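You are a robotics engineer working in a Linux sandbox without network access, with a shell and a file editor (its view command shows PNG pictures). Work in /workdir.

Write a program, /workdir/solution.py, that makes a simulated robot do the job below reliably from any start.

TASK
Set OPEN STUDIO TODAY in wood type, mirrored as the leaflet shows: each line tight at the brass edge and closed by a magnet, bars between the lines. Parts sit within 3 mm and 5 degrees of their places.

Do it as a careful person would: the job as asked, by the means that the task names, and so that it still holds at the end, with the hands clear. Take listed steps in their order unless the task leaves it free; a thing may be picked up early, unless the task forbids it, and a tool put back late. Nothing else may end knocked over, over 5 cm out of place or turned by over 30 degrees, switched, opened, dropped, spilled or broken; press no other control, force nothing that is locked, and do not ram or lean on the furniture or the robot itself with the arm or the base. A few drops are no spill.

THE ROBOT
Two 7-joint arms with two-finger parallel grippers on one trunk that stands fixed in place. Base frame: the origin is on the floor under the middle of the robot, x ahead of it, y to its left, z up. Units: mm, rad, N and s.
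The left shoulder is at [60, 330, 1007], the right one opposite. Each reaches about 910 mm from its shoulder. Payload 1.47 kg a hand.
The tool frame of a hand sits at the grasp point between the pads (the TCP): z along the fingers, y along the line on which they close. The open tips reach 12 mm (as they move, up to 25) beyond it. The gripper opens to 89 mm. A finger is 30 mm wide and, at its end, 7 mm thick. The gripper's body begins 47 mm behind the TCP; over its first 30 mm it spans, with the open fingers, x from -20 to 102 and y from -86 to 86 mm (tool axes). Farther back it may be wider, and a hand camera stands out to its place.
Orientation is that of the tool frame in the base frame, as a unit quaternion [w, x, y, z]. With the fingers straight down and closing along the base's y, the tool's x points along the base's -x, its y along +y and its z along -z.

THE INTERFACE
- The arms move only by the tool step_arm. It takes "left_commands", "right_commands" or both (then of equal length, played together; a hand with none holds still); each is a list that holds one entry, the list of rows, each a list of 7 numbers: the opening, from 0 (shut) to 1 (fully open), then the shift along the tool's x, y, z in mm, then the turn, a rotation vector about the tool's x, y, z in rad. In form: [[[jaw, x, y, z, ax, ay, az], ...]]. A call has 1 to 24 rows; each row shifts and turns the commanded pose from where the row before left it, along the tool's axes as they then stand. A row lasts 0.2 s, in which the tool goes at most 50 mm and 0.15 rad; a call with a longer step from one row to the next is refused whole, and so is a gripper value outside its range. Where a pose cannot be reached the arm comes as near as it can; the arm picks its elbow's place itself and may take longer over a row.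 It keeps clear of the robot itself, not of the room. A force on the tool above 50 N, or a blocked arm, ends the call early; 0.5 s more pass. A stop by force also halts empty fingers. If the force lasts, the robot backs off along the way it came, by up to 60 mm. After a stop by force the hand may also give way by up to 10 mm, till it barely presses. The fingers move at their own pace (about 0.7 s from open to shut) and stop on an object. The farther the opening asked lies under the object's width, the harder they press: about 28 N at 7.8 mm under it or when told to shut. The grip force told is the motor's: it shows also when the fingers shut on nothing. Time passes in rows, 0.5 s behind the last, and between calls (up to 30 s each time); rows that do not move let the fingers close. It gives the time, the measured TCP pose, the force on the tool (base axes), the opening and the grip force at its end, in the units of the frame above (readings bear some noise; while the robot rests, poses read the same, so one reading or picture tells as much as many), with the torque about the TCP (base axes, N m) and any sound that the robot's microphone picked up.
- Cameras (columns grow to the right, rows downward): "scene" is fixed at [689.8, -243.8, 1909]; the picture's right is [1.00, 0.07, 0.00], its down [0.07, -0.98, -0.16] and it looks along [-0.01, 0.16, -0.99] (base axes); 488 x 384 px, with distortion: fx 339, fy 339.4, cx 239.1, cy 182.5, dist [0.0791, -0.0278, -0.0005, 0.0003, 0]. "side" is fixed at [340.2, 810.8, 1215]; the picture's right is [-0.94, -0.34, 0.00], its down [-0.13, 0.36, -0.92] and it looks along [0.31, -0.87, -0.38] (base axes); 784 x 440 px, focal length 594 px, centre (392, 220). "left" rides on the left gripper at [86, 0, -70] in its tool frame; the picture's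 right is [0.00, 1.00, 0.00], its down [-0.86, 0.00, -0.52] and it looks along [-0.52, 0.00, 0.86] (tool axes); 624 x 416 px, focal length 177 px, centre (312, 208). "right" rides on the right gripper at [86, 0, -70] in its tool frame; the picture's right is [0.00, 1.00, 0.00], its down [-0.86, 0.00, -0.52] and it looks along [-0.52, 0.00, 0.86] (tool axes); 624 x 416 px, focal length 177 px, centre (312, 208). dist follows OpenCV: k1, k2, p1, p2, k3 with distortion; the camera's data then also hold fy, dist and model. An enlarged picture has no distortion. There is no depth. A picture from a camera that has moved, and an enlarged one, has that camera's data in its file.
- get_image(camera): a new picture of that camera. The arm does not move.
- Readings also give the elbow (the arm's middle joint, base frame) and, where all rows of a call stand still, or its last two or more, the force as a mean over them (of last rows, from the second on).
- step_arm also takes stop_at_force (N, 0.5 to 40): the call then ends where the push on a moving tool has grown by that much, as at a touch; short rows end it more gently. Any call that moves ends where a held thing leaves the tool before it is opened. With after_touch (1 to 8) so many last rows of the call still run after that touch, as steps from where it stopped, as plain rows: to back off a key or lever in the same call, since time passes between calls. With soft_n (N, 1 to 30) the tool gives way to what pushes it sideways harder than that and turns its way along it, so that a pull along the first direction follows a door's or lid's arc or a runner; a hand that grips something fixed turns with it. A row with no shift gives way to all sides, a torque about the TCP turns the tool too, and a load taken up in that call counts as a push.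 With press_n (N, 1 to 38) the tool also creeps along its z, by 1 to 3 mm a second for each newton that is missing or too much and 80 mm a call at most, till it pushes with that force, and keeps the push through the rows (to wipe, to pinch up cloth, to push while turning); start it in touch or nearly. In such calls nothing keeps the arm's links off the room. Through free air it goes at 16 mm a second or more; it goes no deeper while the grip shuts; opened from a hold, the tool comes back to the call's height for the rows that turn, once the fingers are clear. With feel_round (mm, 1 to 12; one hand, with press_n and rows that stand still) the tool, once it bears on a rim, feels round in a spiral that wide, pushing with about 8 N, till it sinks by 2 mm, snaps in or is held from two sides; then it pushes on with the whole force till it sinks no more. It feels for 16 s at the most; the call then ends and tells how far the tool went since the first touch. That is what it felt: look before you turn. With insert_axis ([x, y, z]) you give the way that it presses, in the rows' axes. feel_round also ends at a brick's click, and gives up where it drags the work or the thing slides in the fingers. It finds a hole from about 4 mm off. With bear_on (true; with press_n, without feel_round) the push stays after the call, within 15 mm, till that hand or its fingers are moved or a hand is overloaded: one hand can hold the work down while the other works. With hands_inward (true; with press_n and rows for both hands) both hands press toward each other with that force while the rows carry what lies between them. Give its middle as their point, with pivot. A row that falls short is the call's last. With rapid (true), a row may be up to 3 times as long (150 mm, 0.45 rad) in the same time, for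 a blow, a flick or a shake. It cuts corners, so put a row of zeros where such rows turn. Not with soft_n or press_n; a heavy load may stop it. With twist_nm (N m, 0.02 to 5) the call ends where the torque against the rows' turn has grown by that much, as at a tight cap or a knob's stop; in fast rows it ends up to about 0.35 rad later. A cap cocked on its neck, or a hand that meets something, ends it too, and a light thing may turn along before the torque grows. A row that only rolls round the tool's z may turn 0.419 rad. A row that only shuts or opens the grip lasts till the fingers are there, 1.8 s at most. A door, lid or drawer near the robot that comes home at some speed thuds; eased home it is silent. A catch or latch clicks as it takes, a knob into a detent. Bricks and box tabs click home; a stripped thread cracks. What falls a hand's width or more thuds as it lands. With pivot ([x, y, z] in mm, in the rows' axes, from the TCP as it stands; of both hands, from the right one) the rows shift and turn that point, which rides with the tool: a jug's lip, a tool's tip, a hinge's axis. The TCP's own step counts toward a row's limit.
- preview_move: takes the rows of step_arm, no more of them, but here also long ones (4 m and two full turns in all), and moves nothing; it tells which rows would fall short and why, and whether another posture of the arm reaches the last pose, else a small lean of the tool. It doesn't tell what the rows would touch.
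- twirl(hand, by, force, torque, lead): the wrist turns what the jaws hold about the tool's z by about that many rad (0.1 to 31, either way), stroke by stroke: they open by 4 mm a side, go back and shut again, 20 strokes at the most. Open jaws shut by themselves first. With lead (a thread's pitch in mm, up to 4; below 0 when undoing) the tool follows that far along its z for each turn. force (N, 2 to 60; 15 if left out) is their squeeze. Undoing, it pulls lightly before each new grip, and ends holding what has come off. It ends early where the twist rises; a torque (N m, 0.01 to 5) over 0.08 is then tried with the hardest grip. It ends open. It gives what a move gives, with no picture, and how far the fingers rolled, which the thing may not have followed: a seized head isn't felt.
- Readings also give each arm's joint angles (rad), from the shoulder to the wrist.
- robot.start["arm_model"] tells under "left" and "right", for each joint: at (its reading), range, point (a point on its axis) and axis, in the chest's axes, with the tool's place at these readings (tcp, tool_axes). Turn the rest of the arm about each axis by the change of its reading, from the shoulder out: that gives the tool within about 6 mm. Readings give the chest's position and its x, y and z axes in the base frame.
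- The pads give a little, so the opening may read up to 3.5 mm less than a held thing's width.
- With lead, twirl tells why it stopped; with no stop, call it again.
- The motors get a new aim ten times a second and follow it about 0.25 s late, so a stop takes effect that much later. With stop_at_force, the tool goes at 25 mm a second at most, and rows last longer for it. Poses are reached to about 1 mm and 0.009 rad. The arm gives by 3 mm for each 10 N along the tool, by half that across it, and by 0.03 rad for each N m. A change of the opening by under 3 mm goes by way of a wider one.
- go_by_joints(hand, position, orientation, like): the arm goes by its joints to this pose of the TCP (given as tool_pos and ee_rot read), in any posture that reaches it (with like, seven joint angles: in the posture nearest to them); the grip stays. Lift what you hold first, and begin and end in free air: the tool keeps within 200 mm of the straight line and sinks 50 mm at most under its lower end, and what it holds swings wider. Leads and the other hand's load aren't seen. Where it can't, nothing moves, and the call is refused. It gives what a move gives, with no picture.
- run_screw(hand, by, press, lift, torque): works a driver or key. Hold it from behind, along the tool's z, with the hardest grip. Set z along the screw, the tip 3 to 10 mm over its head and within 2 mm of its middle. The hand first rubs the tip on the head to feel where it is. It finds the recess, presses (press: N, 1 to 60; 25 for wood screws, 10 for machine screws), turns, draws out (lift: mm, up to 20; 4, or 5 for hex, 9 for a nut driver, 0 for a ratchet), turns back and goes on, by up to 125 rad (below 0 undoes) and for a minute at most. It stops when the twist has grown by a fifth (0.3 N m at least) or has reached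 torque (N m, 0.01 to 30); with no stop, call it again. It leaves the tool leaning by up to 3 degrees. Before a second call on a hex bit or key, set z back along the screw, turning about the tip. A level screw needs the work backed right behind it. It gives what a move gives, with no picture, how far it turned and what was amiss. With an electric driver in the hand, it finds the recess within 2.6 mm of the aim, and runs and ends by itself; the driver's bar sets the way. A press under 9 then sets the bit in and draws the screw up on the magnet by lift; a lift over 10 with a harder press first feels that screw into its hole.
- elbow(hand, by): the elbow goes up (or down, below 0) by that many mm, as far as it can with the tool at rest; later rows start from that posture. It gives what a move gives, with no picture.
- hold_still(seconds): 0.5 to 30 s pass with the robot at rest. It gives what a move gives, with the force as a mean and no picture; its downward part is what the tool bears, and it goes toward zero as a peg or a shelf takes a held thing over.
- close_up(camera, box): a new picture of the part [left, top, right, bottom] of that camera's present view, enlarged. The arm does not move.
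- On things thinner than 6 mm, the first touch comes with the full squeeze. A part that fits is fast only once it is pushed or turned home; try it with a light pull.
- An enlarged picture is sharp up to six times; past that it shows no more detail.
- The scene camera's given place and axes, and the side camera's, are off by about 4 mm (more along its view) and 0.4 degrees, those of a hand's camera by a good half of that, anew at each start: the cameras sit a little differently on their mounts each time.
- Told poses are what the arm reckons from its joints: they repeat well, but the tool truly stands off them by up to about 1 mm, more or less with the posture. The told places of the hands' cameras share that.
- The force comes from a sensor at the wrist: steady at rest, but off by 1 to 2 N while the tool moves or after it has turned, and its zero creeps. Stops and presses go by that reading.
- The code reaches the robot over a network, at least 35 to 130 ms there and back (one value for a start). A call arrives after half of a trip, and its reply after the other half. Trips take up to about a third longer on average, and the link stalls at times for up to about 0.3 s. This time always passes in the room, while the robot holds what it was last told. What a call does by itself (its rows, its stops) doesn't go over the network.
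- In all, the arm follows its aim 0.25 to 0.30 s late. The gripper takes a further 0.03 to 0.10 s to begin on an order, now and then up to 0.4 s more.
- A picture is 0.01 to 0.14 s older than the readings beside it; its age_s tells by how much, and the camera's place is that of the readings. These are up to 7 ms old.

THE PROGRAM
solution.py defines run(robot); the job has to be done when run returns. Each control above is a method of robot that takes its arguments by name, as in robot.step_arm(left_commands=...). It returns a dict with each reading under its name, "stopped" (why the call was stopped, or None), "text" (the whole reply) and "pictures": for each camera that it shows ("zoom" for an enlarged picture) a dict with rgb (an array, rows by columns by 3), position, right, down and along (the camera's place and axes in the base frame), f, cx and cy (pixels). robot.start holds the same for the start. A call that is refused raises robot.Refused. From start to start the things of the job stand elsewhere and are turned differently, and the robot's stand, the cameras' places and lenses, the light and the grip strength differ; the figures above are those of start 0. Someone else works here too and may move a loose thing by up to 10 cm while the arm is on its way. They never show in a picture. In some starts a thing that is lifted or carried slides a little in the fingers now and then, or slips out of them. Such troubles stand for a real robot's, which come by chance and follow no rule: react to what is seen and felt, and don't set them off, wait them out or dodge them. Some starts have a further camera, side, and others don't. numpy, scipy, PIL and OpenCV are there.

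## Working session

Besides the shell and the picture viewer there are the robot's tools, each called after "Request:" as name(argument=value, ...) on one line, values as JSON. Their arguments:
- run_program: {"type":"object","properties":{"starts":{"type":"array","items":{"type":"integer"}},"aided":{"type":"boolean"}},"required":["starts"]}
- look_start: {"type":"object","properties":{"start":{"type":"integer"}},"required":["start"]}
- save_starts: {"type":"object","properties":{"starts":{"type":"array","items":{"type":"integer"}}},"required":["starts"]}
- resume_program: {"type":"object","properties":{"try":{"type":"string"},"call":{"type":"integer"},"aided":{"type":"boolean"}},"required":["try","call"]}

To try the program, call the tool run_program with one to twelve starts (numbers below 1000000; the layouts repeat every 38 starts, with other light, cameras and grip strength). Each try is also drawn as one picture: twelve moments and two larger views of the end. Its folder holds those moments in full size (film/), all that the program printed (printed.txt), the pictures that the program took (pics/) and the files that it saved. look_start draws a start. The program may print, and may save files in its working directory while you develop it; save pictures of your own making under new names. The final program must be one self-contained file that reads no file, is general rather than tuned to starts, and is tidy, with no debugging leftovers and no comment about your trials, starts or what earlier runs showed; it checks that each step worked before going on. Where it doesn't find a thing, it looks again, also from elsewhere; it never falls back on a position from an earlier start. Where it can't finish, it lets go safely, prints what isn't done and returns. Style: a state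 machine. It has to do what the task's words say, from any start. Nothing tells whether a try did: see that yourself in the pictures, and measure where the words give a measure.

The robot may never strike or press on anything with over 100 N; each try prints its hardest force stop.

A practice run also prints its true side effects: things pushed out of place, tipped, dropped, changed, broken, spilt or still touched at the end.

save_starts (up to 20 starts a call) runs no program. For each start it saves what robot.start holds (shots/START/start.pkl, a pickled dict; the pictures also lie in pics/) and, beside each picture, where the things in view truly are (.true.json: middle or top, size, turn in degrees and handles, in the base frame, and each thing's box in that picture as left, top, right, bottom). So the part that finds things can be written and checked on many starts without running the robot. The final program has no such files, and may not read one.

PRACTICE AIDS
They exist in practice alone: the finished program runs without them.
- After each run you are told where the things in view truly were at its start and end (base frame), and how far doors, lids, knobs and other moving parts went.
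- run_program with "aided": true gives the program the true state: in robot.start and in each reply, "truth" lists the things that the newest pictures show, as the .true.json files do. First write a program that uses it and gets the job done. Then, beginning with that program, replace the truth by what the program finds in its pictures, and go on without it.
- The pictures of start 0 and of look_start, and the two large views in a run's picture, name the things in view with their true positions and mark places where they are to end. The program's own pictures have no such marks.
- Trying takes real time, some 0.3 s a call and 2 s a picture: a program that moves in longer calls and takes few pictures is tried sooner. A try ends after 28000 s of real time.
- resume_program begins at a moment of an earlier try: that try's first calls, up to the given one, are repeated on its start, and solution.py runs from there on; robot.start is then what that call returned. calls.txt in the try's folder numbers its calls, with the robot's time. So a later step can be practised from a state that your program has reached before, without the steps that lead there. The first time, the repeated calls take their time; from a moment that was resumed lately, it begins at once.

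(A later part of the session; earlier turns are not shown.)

Request:
run_program(starts=[19,5,6,13,18,22,23,26,32,34])

```text
start 19: the program ran to its end; ended at 1087 s after 773 calls; force stops 0; side effects: none; picture: runs/021_start19/film.png
truly, at the start (base frame, mm): spacing bar middle [677.0, -252.0, 764.0], turned 0.0 degrees; spacing bar middle [677.0, 42.0, 764.0], turned 0.0 degrees; letter o block middle [698.0, 86.0, 770.0], turned 52.0 degrees; letter p block middle [591.0, -374.0, 770.0], turned -143.0 degrees; letter e block middle [607.0, 110.0, 770.0], turned -87.0 degrees; letter n block middle [613.0, -483.0, 766.0], turned -20.0 degrees; red block magnet middle [749.0, 216.0, 769.0], turned -90.0 degrees; letter s block middle [766.0, -494.0, 762.0], turned 94.0 degrees; letter t block middle [591.0, 203.0, 770.0], turned -110.0 degrees; letter u block middle [838.0, -281.0, 762.0], turned 42.0 degrees; letter d block middle [655.0, 219.0, 770.0], turned -179.0 degrees; letter i block middle [828.0, -157.0, 762.0], turned 25.0 degrees; letter o block middle [605.0, 157.0, 770.0], turned -90.0 degrees; red block magnet middle [749.0, -426.0, 769.0], turned -90.0 degrees; letter t block middle [748.0, 271.0, 766.0], turned -26.0 degrees; letter o block middle [777.0, -358.0, 770.0], turned -33.0 degrees
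truly, at the end (base frame, mm): spacing bar middle [707.0, -106.0, 768.0], turned 90.0 degrees; spacing bar middle [648.0, -105.0, 768.0], turned 90.0 degrees; letter o block middle [618.0, -164.0, 774.0], turned -90.0 degrees; letter p block middle [736.0, -160.0, 774.0], turned -90.0 degrees; letter e block middle [736.0, -139.0, 774.0], turned -90.0 degrees; letter n block middle [736.0, -115.0, 774.0], turned 90.0 degrees; red block magnet middle [618.0, -61.0, 773.0], turned -89.0 degrees; letter s block middle [677.0, -187.0, 774.0], turned 90.0 degrees; letter t block middle [677.0, -165.0, 774.0], turned -90.0 degrees; letter u block middle [677.0, -141.0, 774.0], turned -90.0 degrees; letter d block middle [618.0, -138.0, 774.0], turned -90.0 degrees; letter i block middle [677.0, -96.0, 774.0], turned 90.0 degrees; letter o block middle [677.0, -77.0, 774.0], turned 90.0 degrees; red block magnet middle [675.0, -52.0, 773.0], turned 90.0 degrees; letter t block middle [618.0, -187.0, 774.0], turned -90.0 degrees; letter o block middle [736.0, -185.0, 774.0], turned 90.0 degrees
Trying again for a bar: the part left the fingers.
Trying again for the T of STUDIO: the part left the fingers.
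Trying again for the I of STUDIO: the part left the fingers.
Trying again for the I of STUDIO: the part is not where it was.
Trying again for the magnet of STUDIO: the part left the fingers.
Trying again for the A of TODAY: the part left the fingers.
All three lines are set and closed.

start 5: the program ran to its end; ended at 1446 s after 1000 calls; force stops 0; side effects: none; picture: runs/021_start5/film.png
truly, at the start (base frame, mm): spacing bar middle [627.0, -102.0, 764.0], turned 0.0 degrees; spacing bar middle [627.0, 192.0, 764.0], turned 0.0 degrees; letter o block middle [627.0, 307.0, 770.0], turned -90.0 degrees; letter p block middle [746.0, -348.0, 762.0], turned 84.0 degrees; letter e block middle [570.0, 358.0, 770.0], turned -74.0 degrees; letter n block middle [550.0, -332.0, 766.0], turned -119.0 degrees; red block magnet middle [699.0, 366.0, 769.0], turned -90.0 degrees; letter s block middle [800.0, -68.0, 762.0], turned 109.0 degrees; letter t block middle [714.0, 308.0, 770.0], turned 20.0 degrees; letter u block middle [568.0, -205.0, 770.0], turned -113.0 degrees; letter d block middle [693.0, 437.0, 762.0], turned -78.0 degrees; letter i block middle [674.0, -341.0, 762.0], turned -24.0 degrees; letter o block middle [555.0, 307.0, 770.0], turned -90.0 degrees; red block magnet middle [699.0, -276.0, 769.0], turned -90.0 degrees; letter t block middle [541.0, 424.0, 766.0], turned 38.0 degrees; letter o block middle [622.0, -353.0, 762.0], turned -16.0 degrees
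truly, at the end (base frame, mm): spacing bar middle [657.0, 45.0, 768.0], turned 90.0 degrees; spacing bar middle [598.0, 45.0, 768.0], turned 90.0 degrees; letter o block middle [568.0, -14.0, 774.0], turned 90.0 degrees; letter p block middle [686.0, -10.0, 774.0], turned -90.0 degrees; letter e block middle [686.0, 11.0, 774.0], turned -90.0 degrees; letter n block middle [686.0, 35.0, 774.0], turned -90.0 degrees; red block magnet middle [685.0, 61.0, 773.0], turned 90.0 degrees; letter s block middle [627.0, -37.0, 774.0], turned -90.0 degrees; letter t block middle [568.0, -38.0, 774.0], turned -90.0 degrees; letter u block middle [627.0, 8.0, 774.0], turned -90.0 degrees; letter d block middle [627.0, 34.0, 774.0], turned -90.0 degrees; letter i block middle [627.0, 53.0, 774.0], turned 90.0 degrees; letter o block middle [627.0, 73.0, 774.0], turned 90.0 degrees; red block magnet middle [627.0, 98.0, 773.0], turned 90.0 degrees; letter t block middle [627.0, -16.0, 774.0], turned -90.0 degrees; letter o block middle [686.0, -35.0, 774.0], turned 90.0 degrees
Trying again for a bar: the part left the fingers.
Trying again for a bar: the part is not where it was.
Trying again for the P of OPEN: the part left the fingers.
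Trying again for the N of OPEN: the part left the fingers.
Trying again for the S of STUDIO: the part left the fingers.
Trying again for the T of STUDIO: the part left the fingers.
Trying again for the I of STUDIO: the part left the fingers.
Trying again for the I of STUDIO: the part is not where it was.
Trying again for the O of STUDIO: the part left the fingers.
All three lines are set and closed.

start 6: the program ran to its end; ended at 1403 s after 998 calls; force stops 0; side effects: none; picture: runs/021_start6/film.png
truly, at the start (base frame, mm): spacing bar middle [577.0, -202.0, 764.0], turned 0.0 degrees; spacing bar middle [577.0, 92.0, 764.0], turned 0.0 degrees; letter o block middle [498.0, 144.0, 770.0], turned -147.0 degrees; letter p block middle [732.0, -129.0, 762.0], turned 51.0 degrees; letter e block middle [473.0, 288.0, 770.0], turned -111.0 degrees; letter n block middle [740.0, -59.0, 762.0], turned 55.0 degrees; red block magnet middle [649.0, 266.0, 769.0], turned -90.0 degrees; letter s block middle [557.0, -438.0, 762.0], turned -45.0 degrees; letter t block middle [493.0, 344.0, 762.0], turned 90.0 degrees; letter u block middle [507.0, -354.0, 770.0], turned 96.0 degrees; letter d block middle [553.0, 356.0, 762.0], turned 19.0 degrees; letter i block middle [617.0, -271.0, 770.0], turned -49.0 degrees; letter o block middle [526.0, 261.0, 770.0], turned 170.0 degrees; red block magnet middle [649.0, -376.0, 769.0], turned -90.0 degrees; letter t block middle [636.0, 342.0, 762.0], turned -167.0 degrees; letter o block middle [678.0, -449.0, 762.0], turned -94.0 degrees
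truly, at the end (base frame, mm): spacing bar middle [607.0, -56.0, 768.0], turned 90.0 degrees; spacing bar middle [548.0, -56.0, 768.0], turned 90.0 degrees; letter o block middle [519.0, -114.0, 774.0], turned 90.0 degrees; letter p block middle [636.0, -110.0, 774.0], turned -90.0 degrees; letter e block middle [636.0, -89.0, 774.0], turned -90.0 degrees; letter n block middle [636.0, -65.0, 774.0], turned -90.0 degrees; red block magnet middle [576.0, -2.0, 773.0], turned 90.0 degrees; letter s block middle [577.0, -137.0, 774.0], turned 90.0 degrees; letter t block middle [519.0, -138.0, 774.0], turned -90.0 degrees; letter u block middle [577.0, -92.0, 774.0], turned -90.0 degrees; letter d block middle [518.0, -89.0, 774.0], turned -90.0 degrees; letter i block middle [577.0, -47.0, 774.0], turned 90.0 degrees; letter o block middle [577.0, -27.0, 774.0], turned -90.0 degrees; red block magnet middle [636.0, -39.0, 773.0], turned 91.0 degrees; letter t block middle [578.0, -116.0, 774.0], turned -90.0 degrees; letter o block middle [636.0, -135.0, 774.0], turned 90.0 degrees
Trying again for the N of OPEN: the part left the fingers.
Trying again for the magnet of OPEN: the part left the fingers.
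Trying again for the T of STUDIO: the part left the fingers.
Trying again for the I of STUDIO: the part left the fingers.
Trying again for the Y of TODAY: the part left the fingers.
All three lines are set and closed.

start 13: the program ran to its end; ended at 1241 s after 911 calls; force stops 0; side effects: none; picture: runs/021_start13/film.png
truly, at the start (base frame, mm): spacing bar middle [577.0, -202.0, 764.0], turned 0.0 degrees; spacing bar middle [577.0, 92.0, 764.0], turned 0.0 degrees; letter o block middle [577.0, 207.0, 770.0], turned -90.0 degrees; letter p block middle [497.0, -447.0, 762.0], turned -10.0 degrees; letter e block middle [660.0, 252.0, 770.0], turned -124.0 degrees; letter n block middle [475.0, -353.0, 770.0], turned -36.0 degrees; red block magnet middle [645.0, 354.0, 761.0], turned 11.0 degrees; letter s block middle [752.0, -272.0, 762.0], turned 110.0 degrees; letter t block middle [519.0, 338.0, 762.0], turned 158.0 degrees; letter u block middle [553.0, -453.0, 762.0], turned 131.0 degrees; letter d block middle [505.0, 266.0, 770.0], turned -90.0 degrees; letter i block middle [686.0, -271.0, 770.0], turned -88.0 degrees; letter o block middle [505.0, 207.0, 770.0], turned -90.0 degrees; red block magnet middle [649.0, -376.0, 769.0], turned -90.0 degrees; letter t block middle [577.0, 148.0, 770.0], turned -90.0 degrees; letter o block middle [615.0, -439.0, 762.0], turned -167.0 degrees
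truly, at the end (base frame, mm): spacing bar middle [607.0, -55.0, 768.0], turned 90.0 degrees; spacing bar middle [548.0, -55.0, 768.0], turned 90.0 degrees; letter o block middle [518.0, -114.0, 774.0], turned 90.0 degrees; letter p block middle [636.0, -110.0, 774.0], turned -90.0 degrees; letter e block middle [636.0, -89.0, 774.0], turned -90.0 degrees; letter n block middle [636.0, -65.0, 774.0], turned 90.0 degrees; red block magnet middle [577.0, -2.0, 773.0], turned -90.0 degrees; letter s block middle [578.0, -137.0, 774.0], turned -90.0 degrees; letter t block middle [519.0, -138.0, 774.0], turned -90.0 degrees; letter u block middle [577.0, -91.0, 774.0], turned -90.0 degrees; letter d block middle [577.0, -65.0, 774.0], turned -90.0 degrees; letter i block middle [577.0, -46.0, 774.0], turned 90.0 degrees; letter o block middle [577.0, -27.0, 774.0], turned 90.0 degrees; red block magnet middle [636.0, -39.0, 773.0], turned 90.0 degrees; letter t block middle [577.0, -115.0, 774.0], turned -90.0 degrees; letter o block middle [636.0, -135.0, 774.0], turned -90.0 degrees
Trying again for a bar: the part left the fingers.
Trying again for the O of OPEN: the part left the fingers.
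Trying again for the O of OPEN: the part is not where it was.
Trying again for the T of STUDIO: the part left the fingers.
Trying again for the U of STUDIO: the part left the fingers.
Trying again for the I of STUDIO: the part left the fingers.
Trying again for the O of STUDIO: the part left the fingers.
All three lines are set and closed.

start 18: the program ran to its end; ended at 1898 s after 1394 calls; force stops 0; side effects: none; picture: runs/021_start18/film.png
truly, at the start (base frame, mm): spacing bar middle [577.0, -252.0, 764.0], turned 0.0 degrees; spacing bar middle [577.0, 42.0, 764.0], turned 0.0 degrees; letter o block middle [503.0, 300.0, 762.0], turned -41.0 degrees; letter p block middle [738.0, -356.0, 762.0], turned 16.0 degrees; letter e block middle [505.0, 98.0, 770.0], turned -90.0 degrees; letter n block middle [487.0, -481.0, 766.0], turned -58.0 degrees; red block magnet middle [649.0, 216.0, 769.0], turned -90.0 degrees; letter s block middle [520.0, -342.0, 770.0], turned 48.0 degrees; letter t block middle [649.0, 98.0, 770.0], turned -90.0 degrees; letter u block middle [575.0, -541.0, 762.0], turned -86.0 degrees; letter d block middle [490.0, 152.0, 770.0], turned 15.0 degrees; letter i block middle [737.0, -466.0, 762.0], turned 143.0 degrees; letter o block middle [596.0, 322.0, 762.0], turned 11.0 degrees; red block magnet middle [668.0, -449.0, 769.0], turned -149.0 degrees; letter t block middle [758.0, -173.0, 762.0], turned -53.0 degrees; letter o block middle [633.0, -381.0, 770.0], turned 155.0 degrees
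truly, at the end (base frame, mm): spacing bar middle [607.0, -106.0, 768.0], turned 90.0 degrees; spacing bar middle [548.0, -106.0, 768.0], turned 90.0 degrees; letter o block middle [578.0, -77.0, 774.0], turned 90.0 degrees; letter p block middle [637.0, -160.0, 774.0], turned -90.0 degrees; letter e block middle [636.0, -139.0, 774.0], turned -90.0 degrees; letter n block middle [636.0, -115.0, 774.0], turned 90.0 degrees; red block magnet middle [579.0, -52.0, 773.0], turned 90.0 degrees; letter s block middle [578.0, -187.0, 774.0], turned 90.0 degrees; letter t block middle [519.0, -187.0, 774.0], turned -90.0 degrees; letter u block middle [578.0, -141.0, 774.0], turned -90.0 degrees; letter d block middle [578.0, -116.0, 774.0], turned -90.0 degrees; letter i block middle [578.0, -97.0, 774.0], turned 90.0 degrees; letter o block middle [519.0, -164.0, 774.0], turned -90.0 degrees; red block magnet middle [577.0, 57.0, 769.0], turned 179.0 degrees; letter t block middle [578.0, -165.0, 774.0], turned -90.0 degrees; letter o block middle [637.0, -185.0, 774.0], turned -90.0 degrees
Trying again for a bar: the part left the fingers.
Trying again for the P of OPEN: the part left the fingers.
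Trying again for the E of OPEN: the part left the fingers.
Trying again for the magnet of OPEN: the part left the fingers.
Trying again for the S of STUDIO: the part left the fingers.
Trying again for the S of STUDIO: the part is not where it was.
Trying again for the I of STUDIO: the part left the fingers.
Trying again for the I of STUDIO: the part is not where it was.
Trying again for the I of STUDIO: the part is not where it was.
Trying again for the T of TODAY: the part is not where it was.
Trying again for the O of TODAY: the part is not where it was.
Not set: the magnet of TODAY.

start 22: the program ran to its end; ended at 1038 s after 729 calls; force stops 0; side effects: none; picture: runs/021_start22/film.png
truly, at the start (base frame, mm): spacing bar middle [577.0, -152.0, 764.0], turned 0.0 degrees; spacing bar middle [577.0, 142.0, 764.0], turned 0.0 degrees; letter o block middle [509.0, 388.0, 762.0], turned 70.0 degrees; letter p block middle [471.0, -206.0, 770.0], turned 85.0 degrees; letter e block middle [474.0, 228.0, 770.0], turned -16.0 degrees; letter n block middle [621.0, -385.0, 766.0], turned 165.0 degrees; red block magnet middle [649.0, 316.0, 769.0], turned -90.0 degrees; letter s block middle [486.0, -264.0, 770.0], turned -95.0 degrees; letter t block middle [544.0, 209.0, 770.0], turned -8.0 degrees; letter u block middle [743.0, -279.0, 762.0], turned 108.0 degrees; letter d block middle [505.0, 316.0, 770.0], turned -90.0 degrees; letter i block middle [743.0, -93.0, 762.0], turned 18.0 degrees; letter o block middle [606.0, 392.0, 762.0], turned 34.0 degrees; red block magnet middle [634.0, -307.0, 769.0], turned -176.0 degrees; letter t block middle [561.0, 262.0, 770.0], turned 72.0 degrees; letter o block middle [541.0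, -251.0, 770.0], turned 1.0 degrees
truly, at the end (base frame, mm): spacing bar middle [607.0, -5.0, 768.0], turned 90.0 degrees; spacing bar middle [548.0, -6.0, 768.0], turned 90.0 degrees; letter o block middle [519.0, -64.0, 774.0], turned -90.0 degrees; letter p block middle [636.0, -60.0, 774.0], turned -90.0 degrees; letter e block middle [636.0, -39.0, 774.0], turned -90.0 degrees; letter n block middle [636.0, -15.0, 774.0], turned -90.0 degrees; red block magnet middle [516.0, 39.0, 773.0], turned 90.0 degrees; letter s block middle [577.0, -87.0, 774.0], turned 90.0 degrees; letter t block middle [518.0, -87.0, 774.0], turned -90.0 degrees; letter u block middle [578.0, -42.0, 774.0], turned -90.0 degrees; letter d block middle [518.0, -39.0, 774.0], turned -90.0 degrees; letter i block middle [577.0, 3.0, 774.0], turned -90.0 degrees; letter o block middle [577.0, 23.0, 774.0], turned 90.0 degrees; red block magnet middle [636.0, 11.0, 773.0], turned 91.0 degrees; letter t block middle [577.0, -66.0, 774.0], turned -90.0 degrees; letter o block middle [636.0, -85.0, 774.0], turned -90.0 degrees
Trying again for the O of OPEN: the part left the fingers.
Trying again for the P of OPEN: the part left the fingers.
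All three lines are set and closed.

start 23: the program ran to its end; ended at 4049 s after 2761 calls; force stops 0; side effects: none; picture: runs/021_start23/film.png
truly, at the start (base frame, mm): spacing bar middle [527.0, -102.0, 764.0], turned 0.0 degrees; spacing bar middle [527.0, 192.0, 764.0], turned 0.0 degrees; letter o block middle [612.0, 435.0, 762.0], turned 2.0 degrees; letter p block middle [685.0, -163.0, 762.0], turned 102.0 degrees; letter e block middle [482.0, 238.0, 770.0], turned -150.0 degrees; letter n block middle [504.0, -152.0, 770.0], turned -99.0 degrees; red block magnet middle [599.0, 366.0, 769.0], turned -90.0 degrees; letter s block middle [694.0, -248.0, 762.0], turned 82.0 degrees; letter t block middle [705.0, -34.0, 762.0], turned -35.0 degrees; letter u block middle [686.0, -97.0, 762.0], turned -168.0 degrees; letter d block middle [445.0, 338.0, 770.0], turned 4.0 degrees; letter i block middle [474.0, -344.0, 762.0], turned -83.0 degrees; letter o block middle [523.0, 374.0, 770.0], turned 130.0 degrees; red block magnet middle [599.0, -276.0, 769.0], turned -90.0 degrees; letter t block middle [547.0, 239.0, 770.0], turned 152.0 degrees; letter o block middle [586.0, -227.0, 770.0], turned 73.0 degrees
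truly, at the end (base frame, mm): spacing bar middle [557.0, 43.0, 768.0], turned 90.0 degrees; spacing bar middle [498.0, 42.0, 768.0], turned 90.0 degrees; letter o block middle [616.0, 434.0, 762.0], turned 2.0 degrees; letter p block middle [586.0, -13.0, 774.0], turned -90.0 degrees; letter e block middle [586.0, 8.0, 774.0], turned -90.0 degrees; letter n block middle [586.0, 32.0, 774.0], turned 90.0 degrees; red block magnet middle [469.0, 87.0, 773.0], turned -90.0 degrees; letter s block middle [527.0, -40.0, 774.0], turned -90.0 degrees; letter t block middle [528.0, -18.0, 774.0], turned -90.0 degrees; letter u block middle [528.0, 6.0, 774.0], turned -90.0 degrees; letter d block middle [527.0, 35.0, 774.0], turned -90.0 degrees; letter i block middle [470.0, 201.0, 764.0], turned 149.0 degrees; letter o block middle [469.0, -17.0, 774.0], turned -90.0 degrees; red block magnet middle [597.0, 172.0, 770.0], turned 13.0 degrees; letter t block middle [468.0, -40.0, 774.0], turned -90.0 degrees; letter o block middle [586.0, -38.0, 774.0], turned -90.0 degrees
Trying again for the O of OPEN: the part left the fingers.
Trying again for the magnet of OPEN: the part left the fingers.
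Trying again for the magnet of OPEN: the part left the fingers.
Trying again for the magnet of OPEN: the part left the fingers.
Trying again for the T of STUDIO: the part left the fingers.
Trying again for the U of STUDIO: the part left the fingers.
Trying again for the I of STUDIO: the part left the fingers.
Trying again for the E of OPEN: the fingers met something.
Trying again for the O of TODAY: the part left the fingers.
Trying again for the Y of TODAY: the part left the fingers.
Trying again for the Y of TODAY: the part left the fingers.
Trying again for the magnet of TODAY: the part left the fingers.
Trying again for the magnet of TODAY: the part is not where it was.
Trying again for the magnet of TODAY: the fingers met something.
Not set: the magnet of OPEN, the I of STUDIO, the O of STUDIO, the magnet of STUDIO.

start 26: the program ran to its end; ended at 1180 s after 805 calls; force stops 0; side effects: none; picture: runs/021_start26/film.png
truly, at the start (base frame, mm): spacing bar middle [527.0, -152.0, 764.0], turned 0.0 degrees; spacing bar middle [527.0, 142.0, 764.0], turned 0.0 degrees; letter o block middle [527.0, 257.0, 770.0], turned -90.0 degrees; letter p block middle [517.0, -282.0, 770.0], turned 112.0 degrees; letter e block middle [521.0, 326.0, 770.0], turned 77.0 degrees; letter n block middle [475.0, -225.0, 770.0], turned -108.0 degrees; red block magnet middle [600.0, 392.0, 761.0], turned -165.0 degrees; letter s block middle [688.0, -312.0, 762.0], turned 26.0 degrees; letter t block middle [567.0, 194.0, 770.0], turned -60.0 degrees; letter u block middle [672.0, -49.0, 762.0], turned 69.0 degrees; letter d block middle [443.0, 334.0, 770.0], turned 96.0 degrees; letter i block middle [692.0, -158.0, 762.0], turned 173.0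 degrees; letter o block middle [416.0, 264.0, 770.0], turned 179.0 degrees; red block magnet middle [599.0, -326.0, 769.0], turned -90.0 degrees; letter t block middle [489.0, 402.0, 762.0], turned 128.0 degrees; letter o block middle [669.0, -240.0, 762.0], turned 101.0 degrees
truly, at the end (base frame, mm): spacing bar middle [498.0, -4.0, 768.0], turned 90.0 degrees; spacing bar middle [557.0, -5.0, 768.0], turned 90.0 degrees; letter o block middle [527.0, 23.0, 774.0], turned 90.0 degrees; letter p block middle [586.0, -60.0, 774.0], turned -90.0 degrees; letter e block middle [586.0, -39.0, 774.0], turned -90.0 degrees; letter n block middle [586.0, -15.0, 774.0], turned 90.0 degrees; red block magnet middle [469.0, 40.0, 773.0], turned 90.0 degrees; letter s block middle [528.0, -87.0, 774.0], turned -90.0 degrees; letter t block middle [528.0, -65.0, 774.0], turned -90.0 degrees; letter u block middle [528.0, -41.0, 774.0], turned -90.0 degrees; letter d block middle [469.0, -38.0, 774.0], turned -90.0 degrees; letter i block middle [527.0, 4.0, 774.0], turned -90.0 degrees; letter o block middle [469.0, -64.0, 774.0], turned 90.0 degrees; red block magnet middle [586.0, 11.0, 773.0], turned 90.0 degrees; letter t block middle [469.0, -87.0, 774.0], turned -90.0 degrees; letter o block middle [586.0, -85.0, 774.0], turned 90.0 degrees
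Trying again for a bar: the fingers met something.
Trying again for the O of OPEN: the part left the fingers.
Trying again for the D of STUDIO: the part left the fingers.
Trying again for the I of STUDIO: the part left the fingers.
All three lines are set and closed.

start 32: the program ran to its end; ended at 1022 s after 735 calls; force stops 0; side effects: none; picture: runs/021_start32/film.png
truly, at the start (base frame, mm): spacing bar middle [577.0, -252.0, 764.0], turned 0.0 degrees; spacing bar middle [577.0, 42.0, 764.0], turned 0.0 degrees; letter o block middle [545.0, 280.0, 762.0], turned -140.0 degrees; letter p block middle [745.0, -144.0, 762.0], turned 154.0 degrees; letter e block middle [525.0, 203.0, 770.0], turned -71.0 degrees; letter n block middle [759.0, -338.0, 762.0], turned 150.0 degrees; red block magnet middle [640.0, 220.0, 769.0], turned -30.0 degrees; letter s block middle [732.0, -256.0, 762.0], turned -72.0 degrees; letter t block middle [649.0, 98.0, 770.0], turned -90.0 degrees; letter u block middle [648.0, -531.0, 762.0], turned 108.0 degrees; letter d block middle [590.0, 155.0, 770.0], turned -78.0 degrees; letter i block middle [743.0, -393.0, 762.0], turned 117.0 degrees; letter o block middle [485.0, 294.0, 762.0], turned -15.0 degrees; red block magnet middle [649.0, -426.0, 769.0], turned -90.0 degrees; letter t block middle [577.0, 98.0, 770.0], turned -90.0 degrees; letter o block middle [510.0, -442.0, 770.0], turned 29.0 degrees
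truly, at the end (base frame, mm): spacing bar middle [607.0, -105.0, 768.0], turned 90.0 degrees; spacing bar middle [548.0, -106.0, 768.0], turned 90.0 degrees; letter o block middle [577.0, -77.0, 774.0], turned 90.0 degrees; letter p block middle [636.0, -160.0, 774.0], turned -90.0 degrees; letter e block middle [636.0, -139.0, 774.0], turned -90.0 degrees; letter n block middle [636.0, -115.0, 774.0], turned 90.0 degrees; red block magnet middle [578.0, -52.0, 773.0], turned -90.0 degrees; letter s block middle [577.0, -187.0, 774.0], turned 90.0 degrees; letter t block middle [518.0, -188.0, 774.0], turned -90.0 degrees; letter u block middle [577.0, -141.0, 774.0], turned -90.0 degrees; letter d block middle [577.0, -116.0, 774.0], turned -90.0 degrees; letter i block middle [577.0, -97.0, 774.0], turned 90.0 degrees; letter o block middle [518.0, -164.0, 774.0], turned 90.0 degrees; red block magnet middle [518.0, -61.0, 773.0], turned -90.0 degrees; letter t block middle [577.0, -165.0, 774.0], turned -90.0 degrees; letter o block middle [636.0, -185.0, 774.0], turned -90.0 degrees
Trying again for a bar: the part left the fingers.
Trying again for the magnet of OPEN: the part left the fingers.
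Trying again for the D of TODAY: the part left the fingers.
All three lines are set and closed.

start 34: the program ran to its end; ended at 1272 s after 874 calls; force stops 0; side effects: none; picture: runs/021_start34/film.png
truly, at the start (base frame, mm): spacing bar middle [627.0, -302.0, 764.0], turned 0.0 degrees; spacing bar middle [627.0, -8.0, 764.0], turned 0.0 degrees; letter o block middle [626.0, 64.0, 770.0], turned 19.0 degrees; letter p block middle [758.0, -450.0, 766.0], turned -78.0 degrees; letter e block middle [542.0, 242.0, 762.0], turned -173.0 degrees; letter n block middle [628.0, -351.0, 770.0], turned -114.0 degrees; red block magnet middle [680.0, 185.0, 769.0], turned -86.0 degrees; letter s block middle [651.0, -607.0, 762.0], turned -8.0 degrees; letter t block middle [699.0, 105.0, 770.0], turned 131.0 degrees; letter u block middle [529.0, -458.0, 770.0], turned -49.0 degrees; letter d block middle [560.0, 150.0, 770.0], turned -1.0 degrees; letter i block middle [750.0, -399.0, 767.0], turned -78.0 degrees; letter o block middle [672.0, 271.0, 762.0], turned 54.0 degrees; red block magnet middle [699.0, -476.0, 769.0], turned -90.0 degrees; letter t block middle [800.0, -190.0, 762.0], turned -52.0 degrees; letter o block middle [563.0, -535.0, 766.0], turned 12.0 degrees
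truly, at the end (base frame, mm): spacing bar middle [598.0, -156.0, 768.0], turned 90.0 degrees; spacing bar middle [657.0, -155.0, 768.0], turned 90.0 degrees; letter o block middle [627.0, -127.0, 774.0], turned -90.0 degrees; letter p block middle [686.0, -211.0, 774.0], turned -90.0 degrees; letter e block middle [687.0, -189.0, 774.0], turned -90.0 degrees; letter n block middle [686.0, -165.0, 774.0], turned 90.0 degrees; red block magnet middle [569.0, -111.0, 773.0], turned 90.0 degrees; letter s block middle [628.0, -237.0, 774.0], turned -90.0 degrees; letter t block middle [628.0, -216.0, 774.0], turned -90.0 degrees; letter u block middle [628.0, -192.0, 774.0], turned -90.0 degrees; letter d block middle [627.0, -166.0, 774.0], turned -90.0 degrees; letter i block middle [627.0, -147.0, 774.0], turned 90.0 degrees; letter o block middle [568.0, -214.0, 774.0], turned 90.0 degrees; red block magnet middle [627.0, -102.0, 773.0], turned 90.0 degrees; letter t block middle [569.0, -238.0, 774.0], turned -90.0 degrees; letter o block middle [686.0, -235.0, 774.0], turned -90.0 degrees
Trying again for a bar: the part left the fingers.
Trying again for the N of OPEN: the part left the fingers.
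Trying again for the S of STUDIO: the part left the fingers.
All three lines are set and closed.
```

```bash
cd /workdir; ls; ls runs | tail -15; wc -l src/*.py; cat dev/lg.sh; cat dev/build.sh
```

```text
dev
pics
runs
shots
solution.py
src
src_017
src_018
src_019
start0
steps.txt
020_start26
020_start32
020_start34
020_start5
020_start6
021_start13
021_start18
021_start19
021_start22
021_start23
021_start26
021_start32
021_start34
021_start5
021_start6
    38 src/10_head.py
    44 src/15_type.py
    85 src/20_geometry.py
   205 src/30_views.py
   161 src/40_press.py
   103 src/45_parts.py
   327 src/50_finding.py
   229 src/60_arm.py
   357 src/70_planning.py
   743 src/80_job.py
  2292 total
#!/bin/bash
# lg.sh RUN from to
awk -v a=$2 -v b=$3 '$1>=a && $1<=b' /workdir/runs/$1/log.txt | grep -v "  above\|  anchor\|measured.*True\|  shut\|  lowered.*False\|  pushed" | cut -d' ' -f1,3- | sed 's/  */ /g' | cut -c1-${W:-130}
#!/bin/bash
# build.sh [final]
cd /workdir
if [ "$1" = final ]; then cat src/*.py | grep -v '# DBG$' | cat -s | python -c "
import sys,re
s=sys.stdin.read()
s=re.sub(r'\n\n(?=(def |class |@|# -----))',r'\n\n\n',s)
s=re.sub(r'(# -----[^\n]*)\n\n\n',r'\1\n\n',s)
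sys.stdout.write(s)" > solution.py
else cat src/*.py > solution.py; fi
python -c "import ast;ast.parse(open('solution.py').read())" && wc -l solution.py
```

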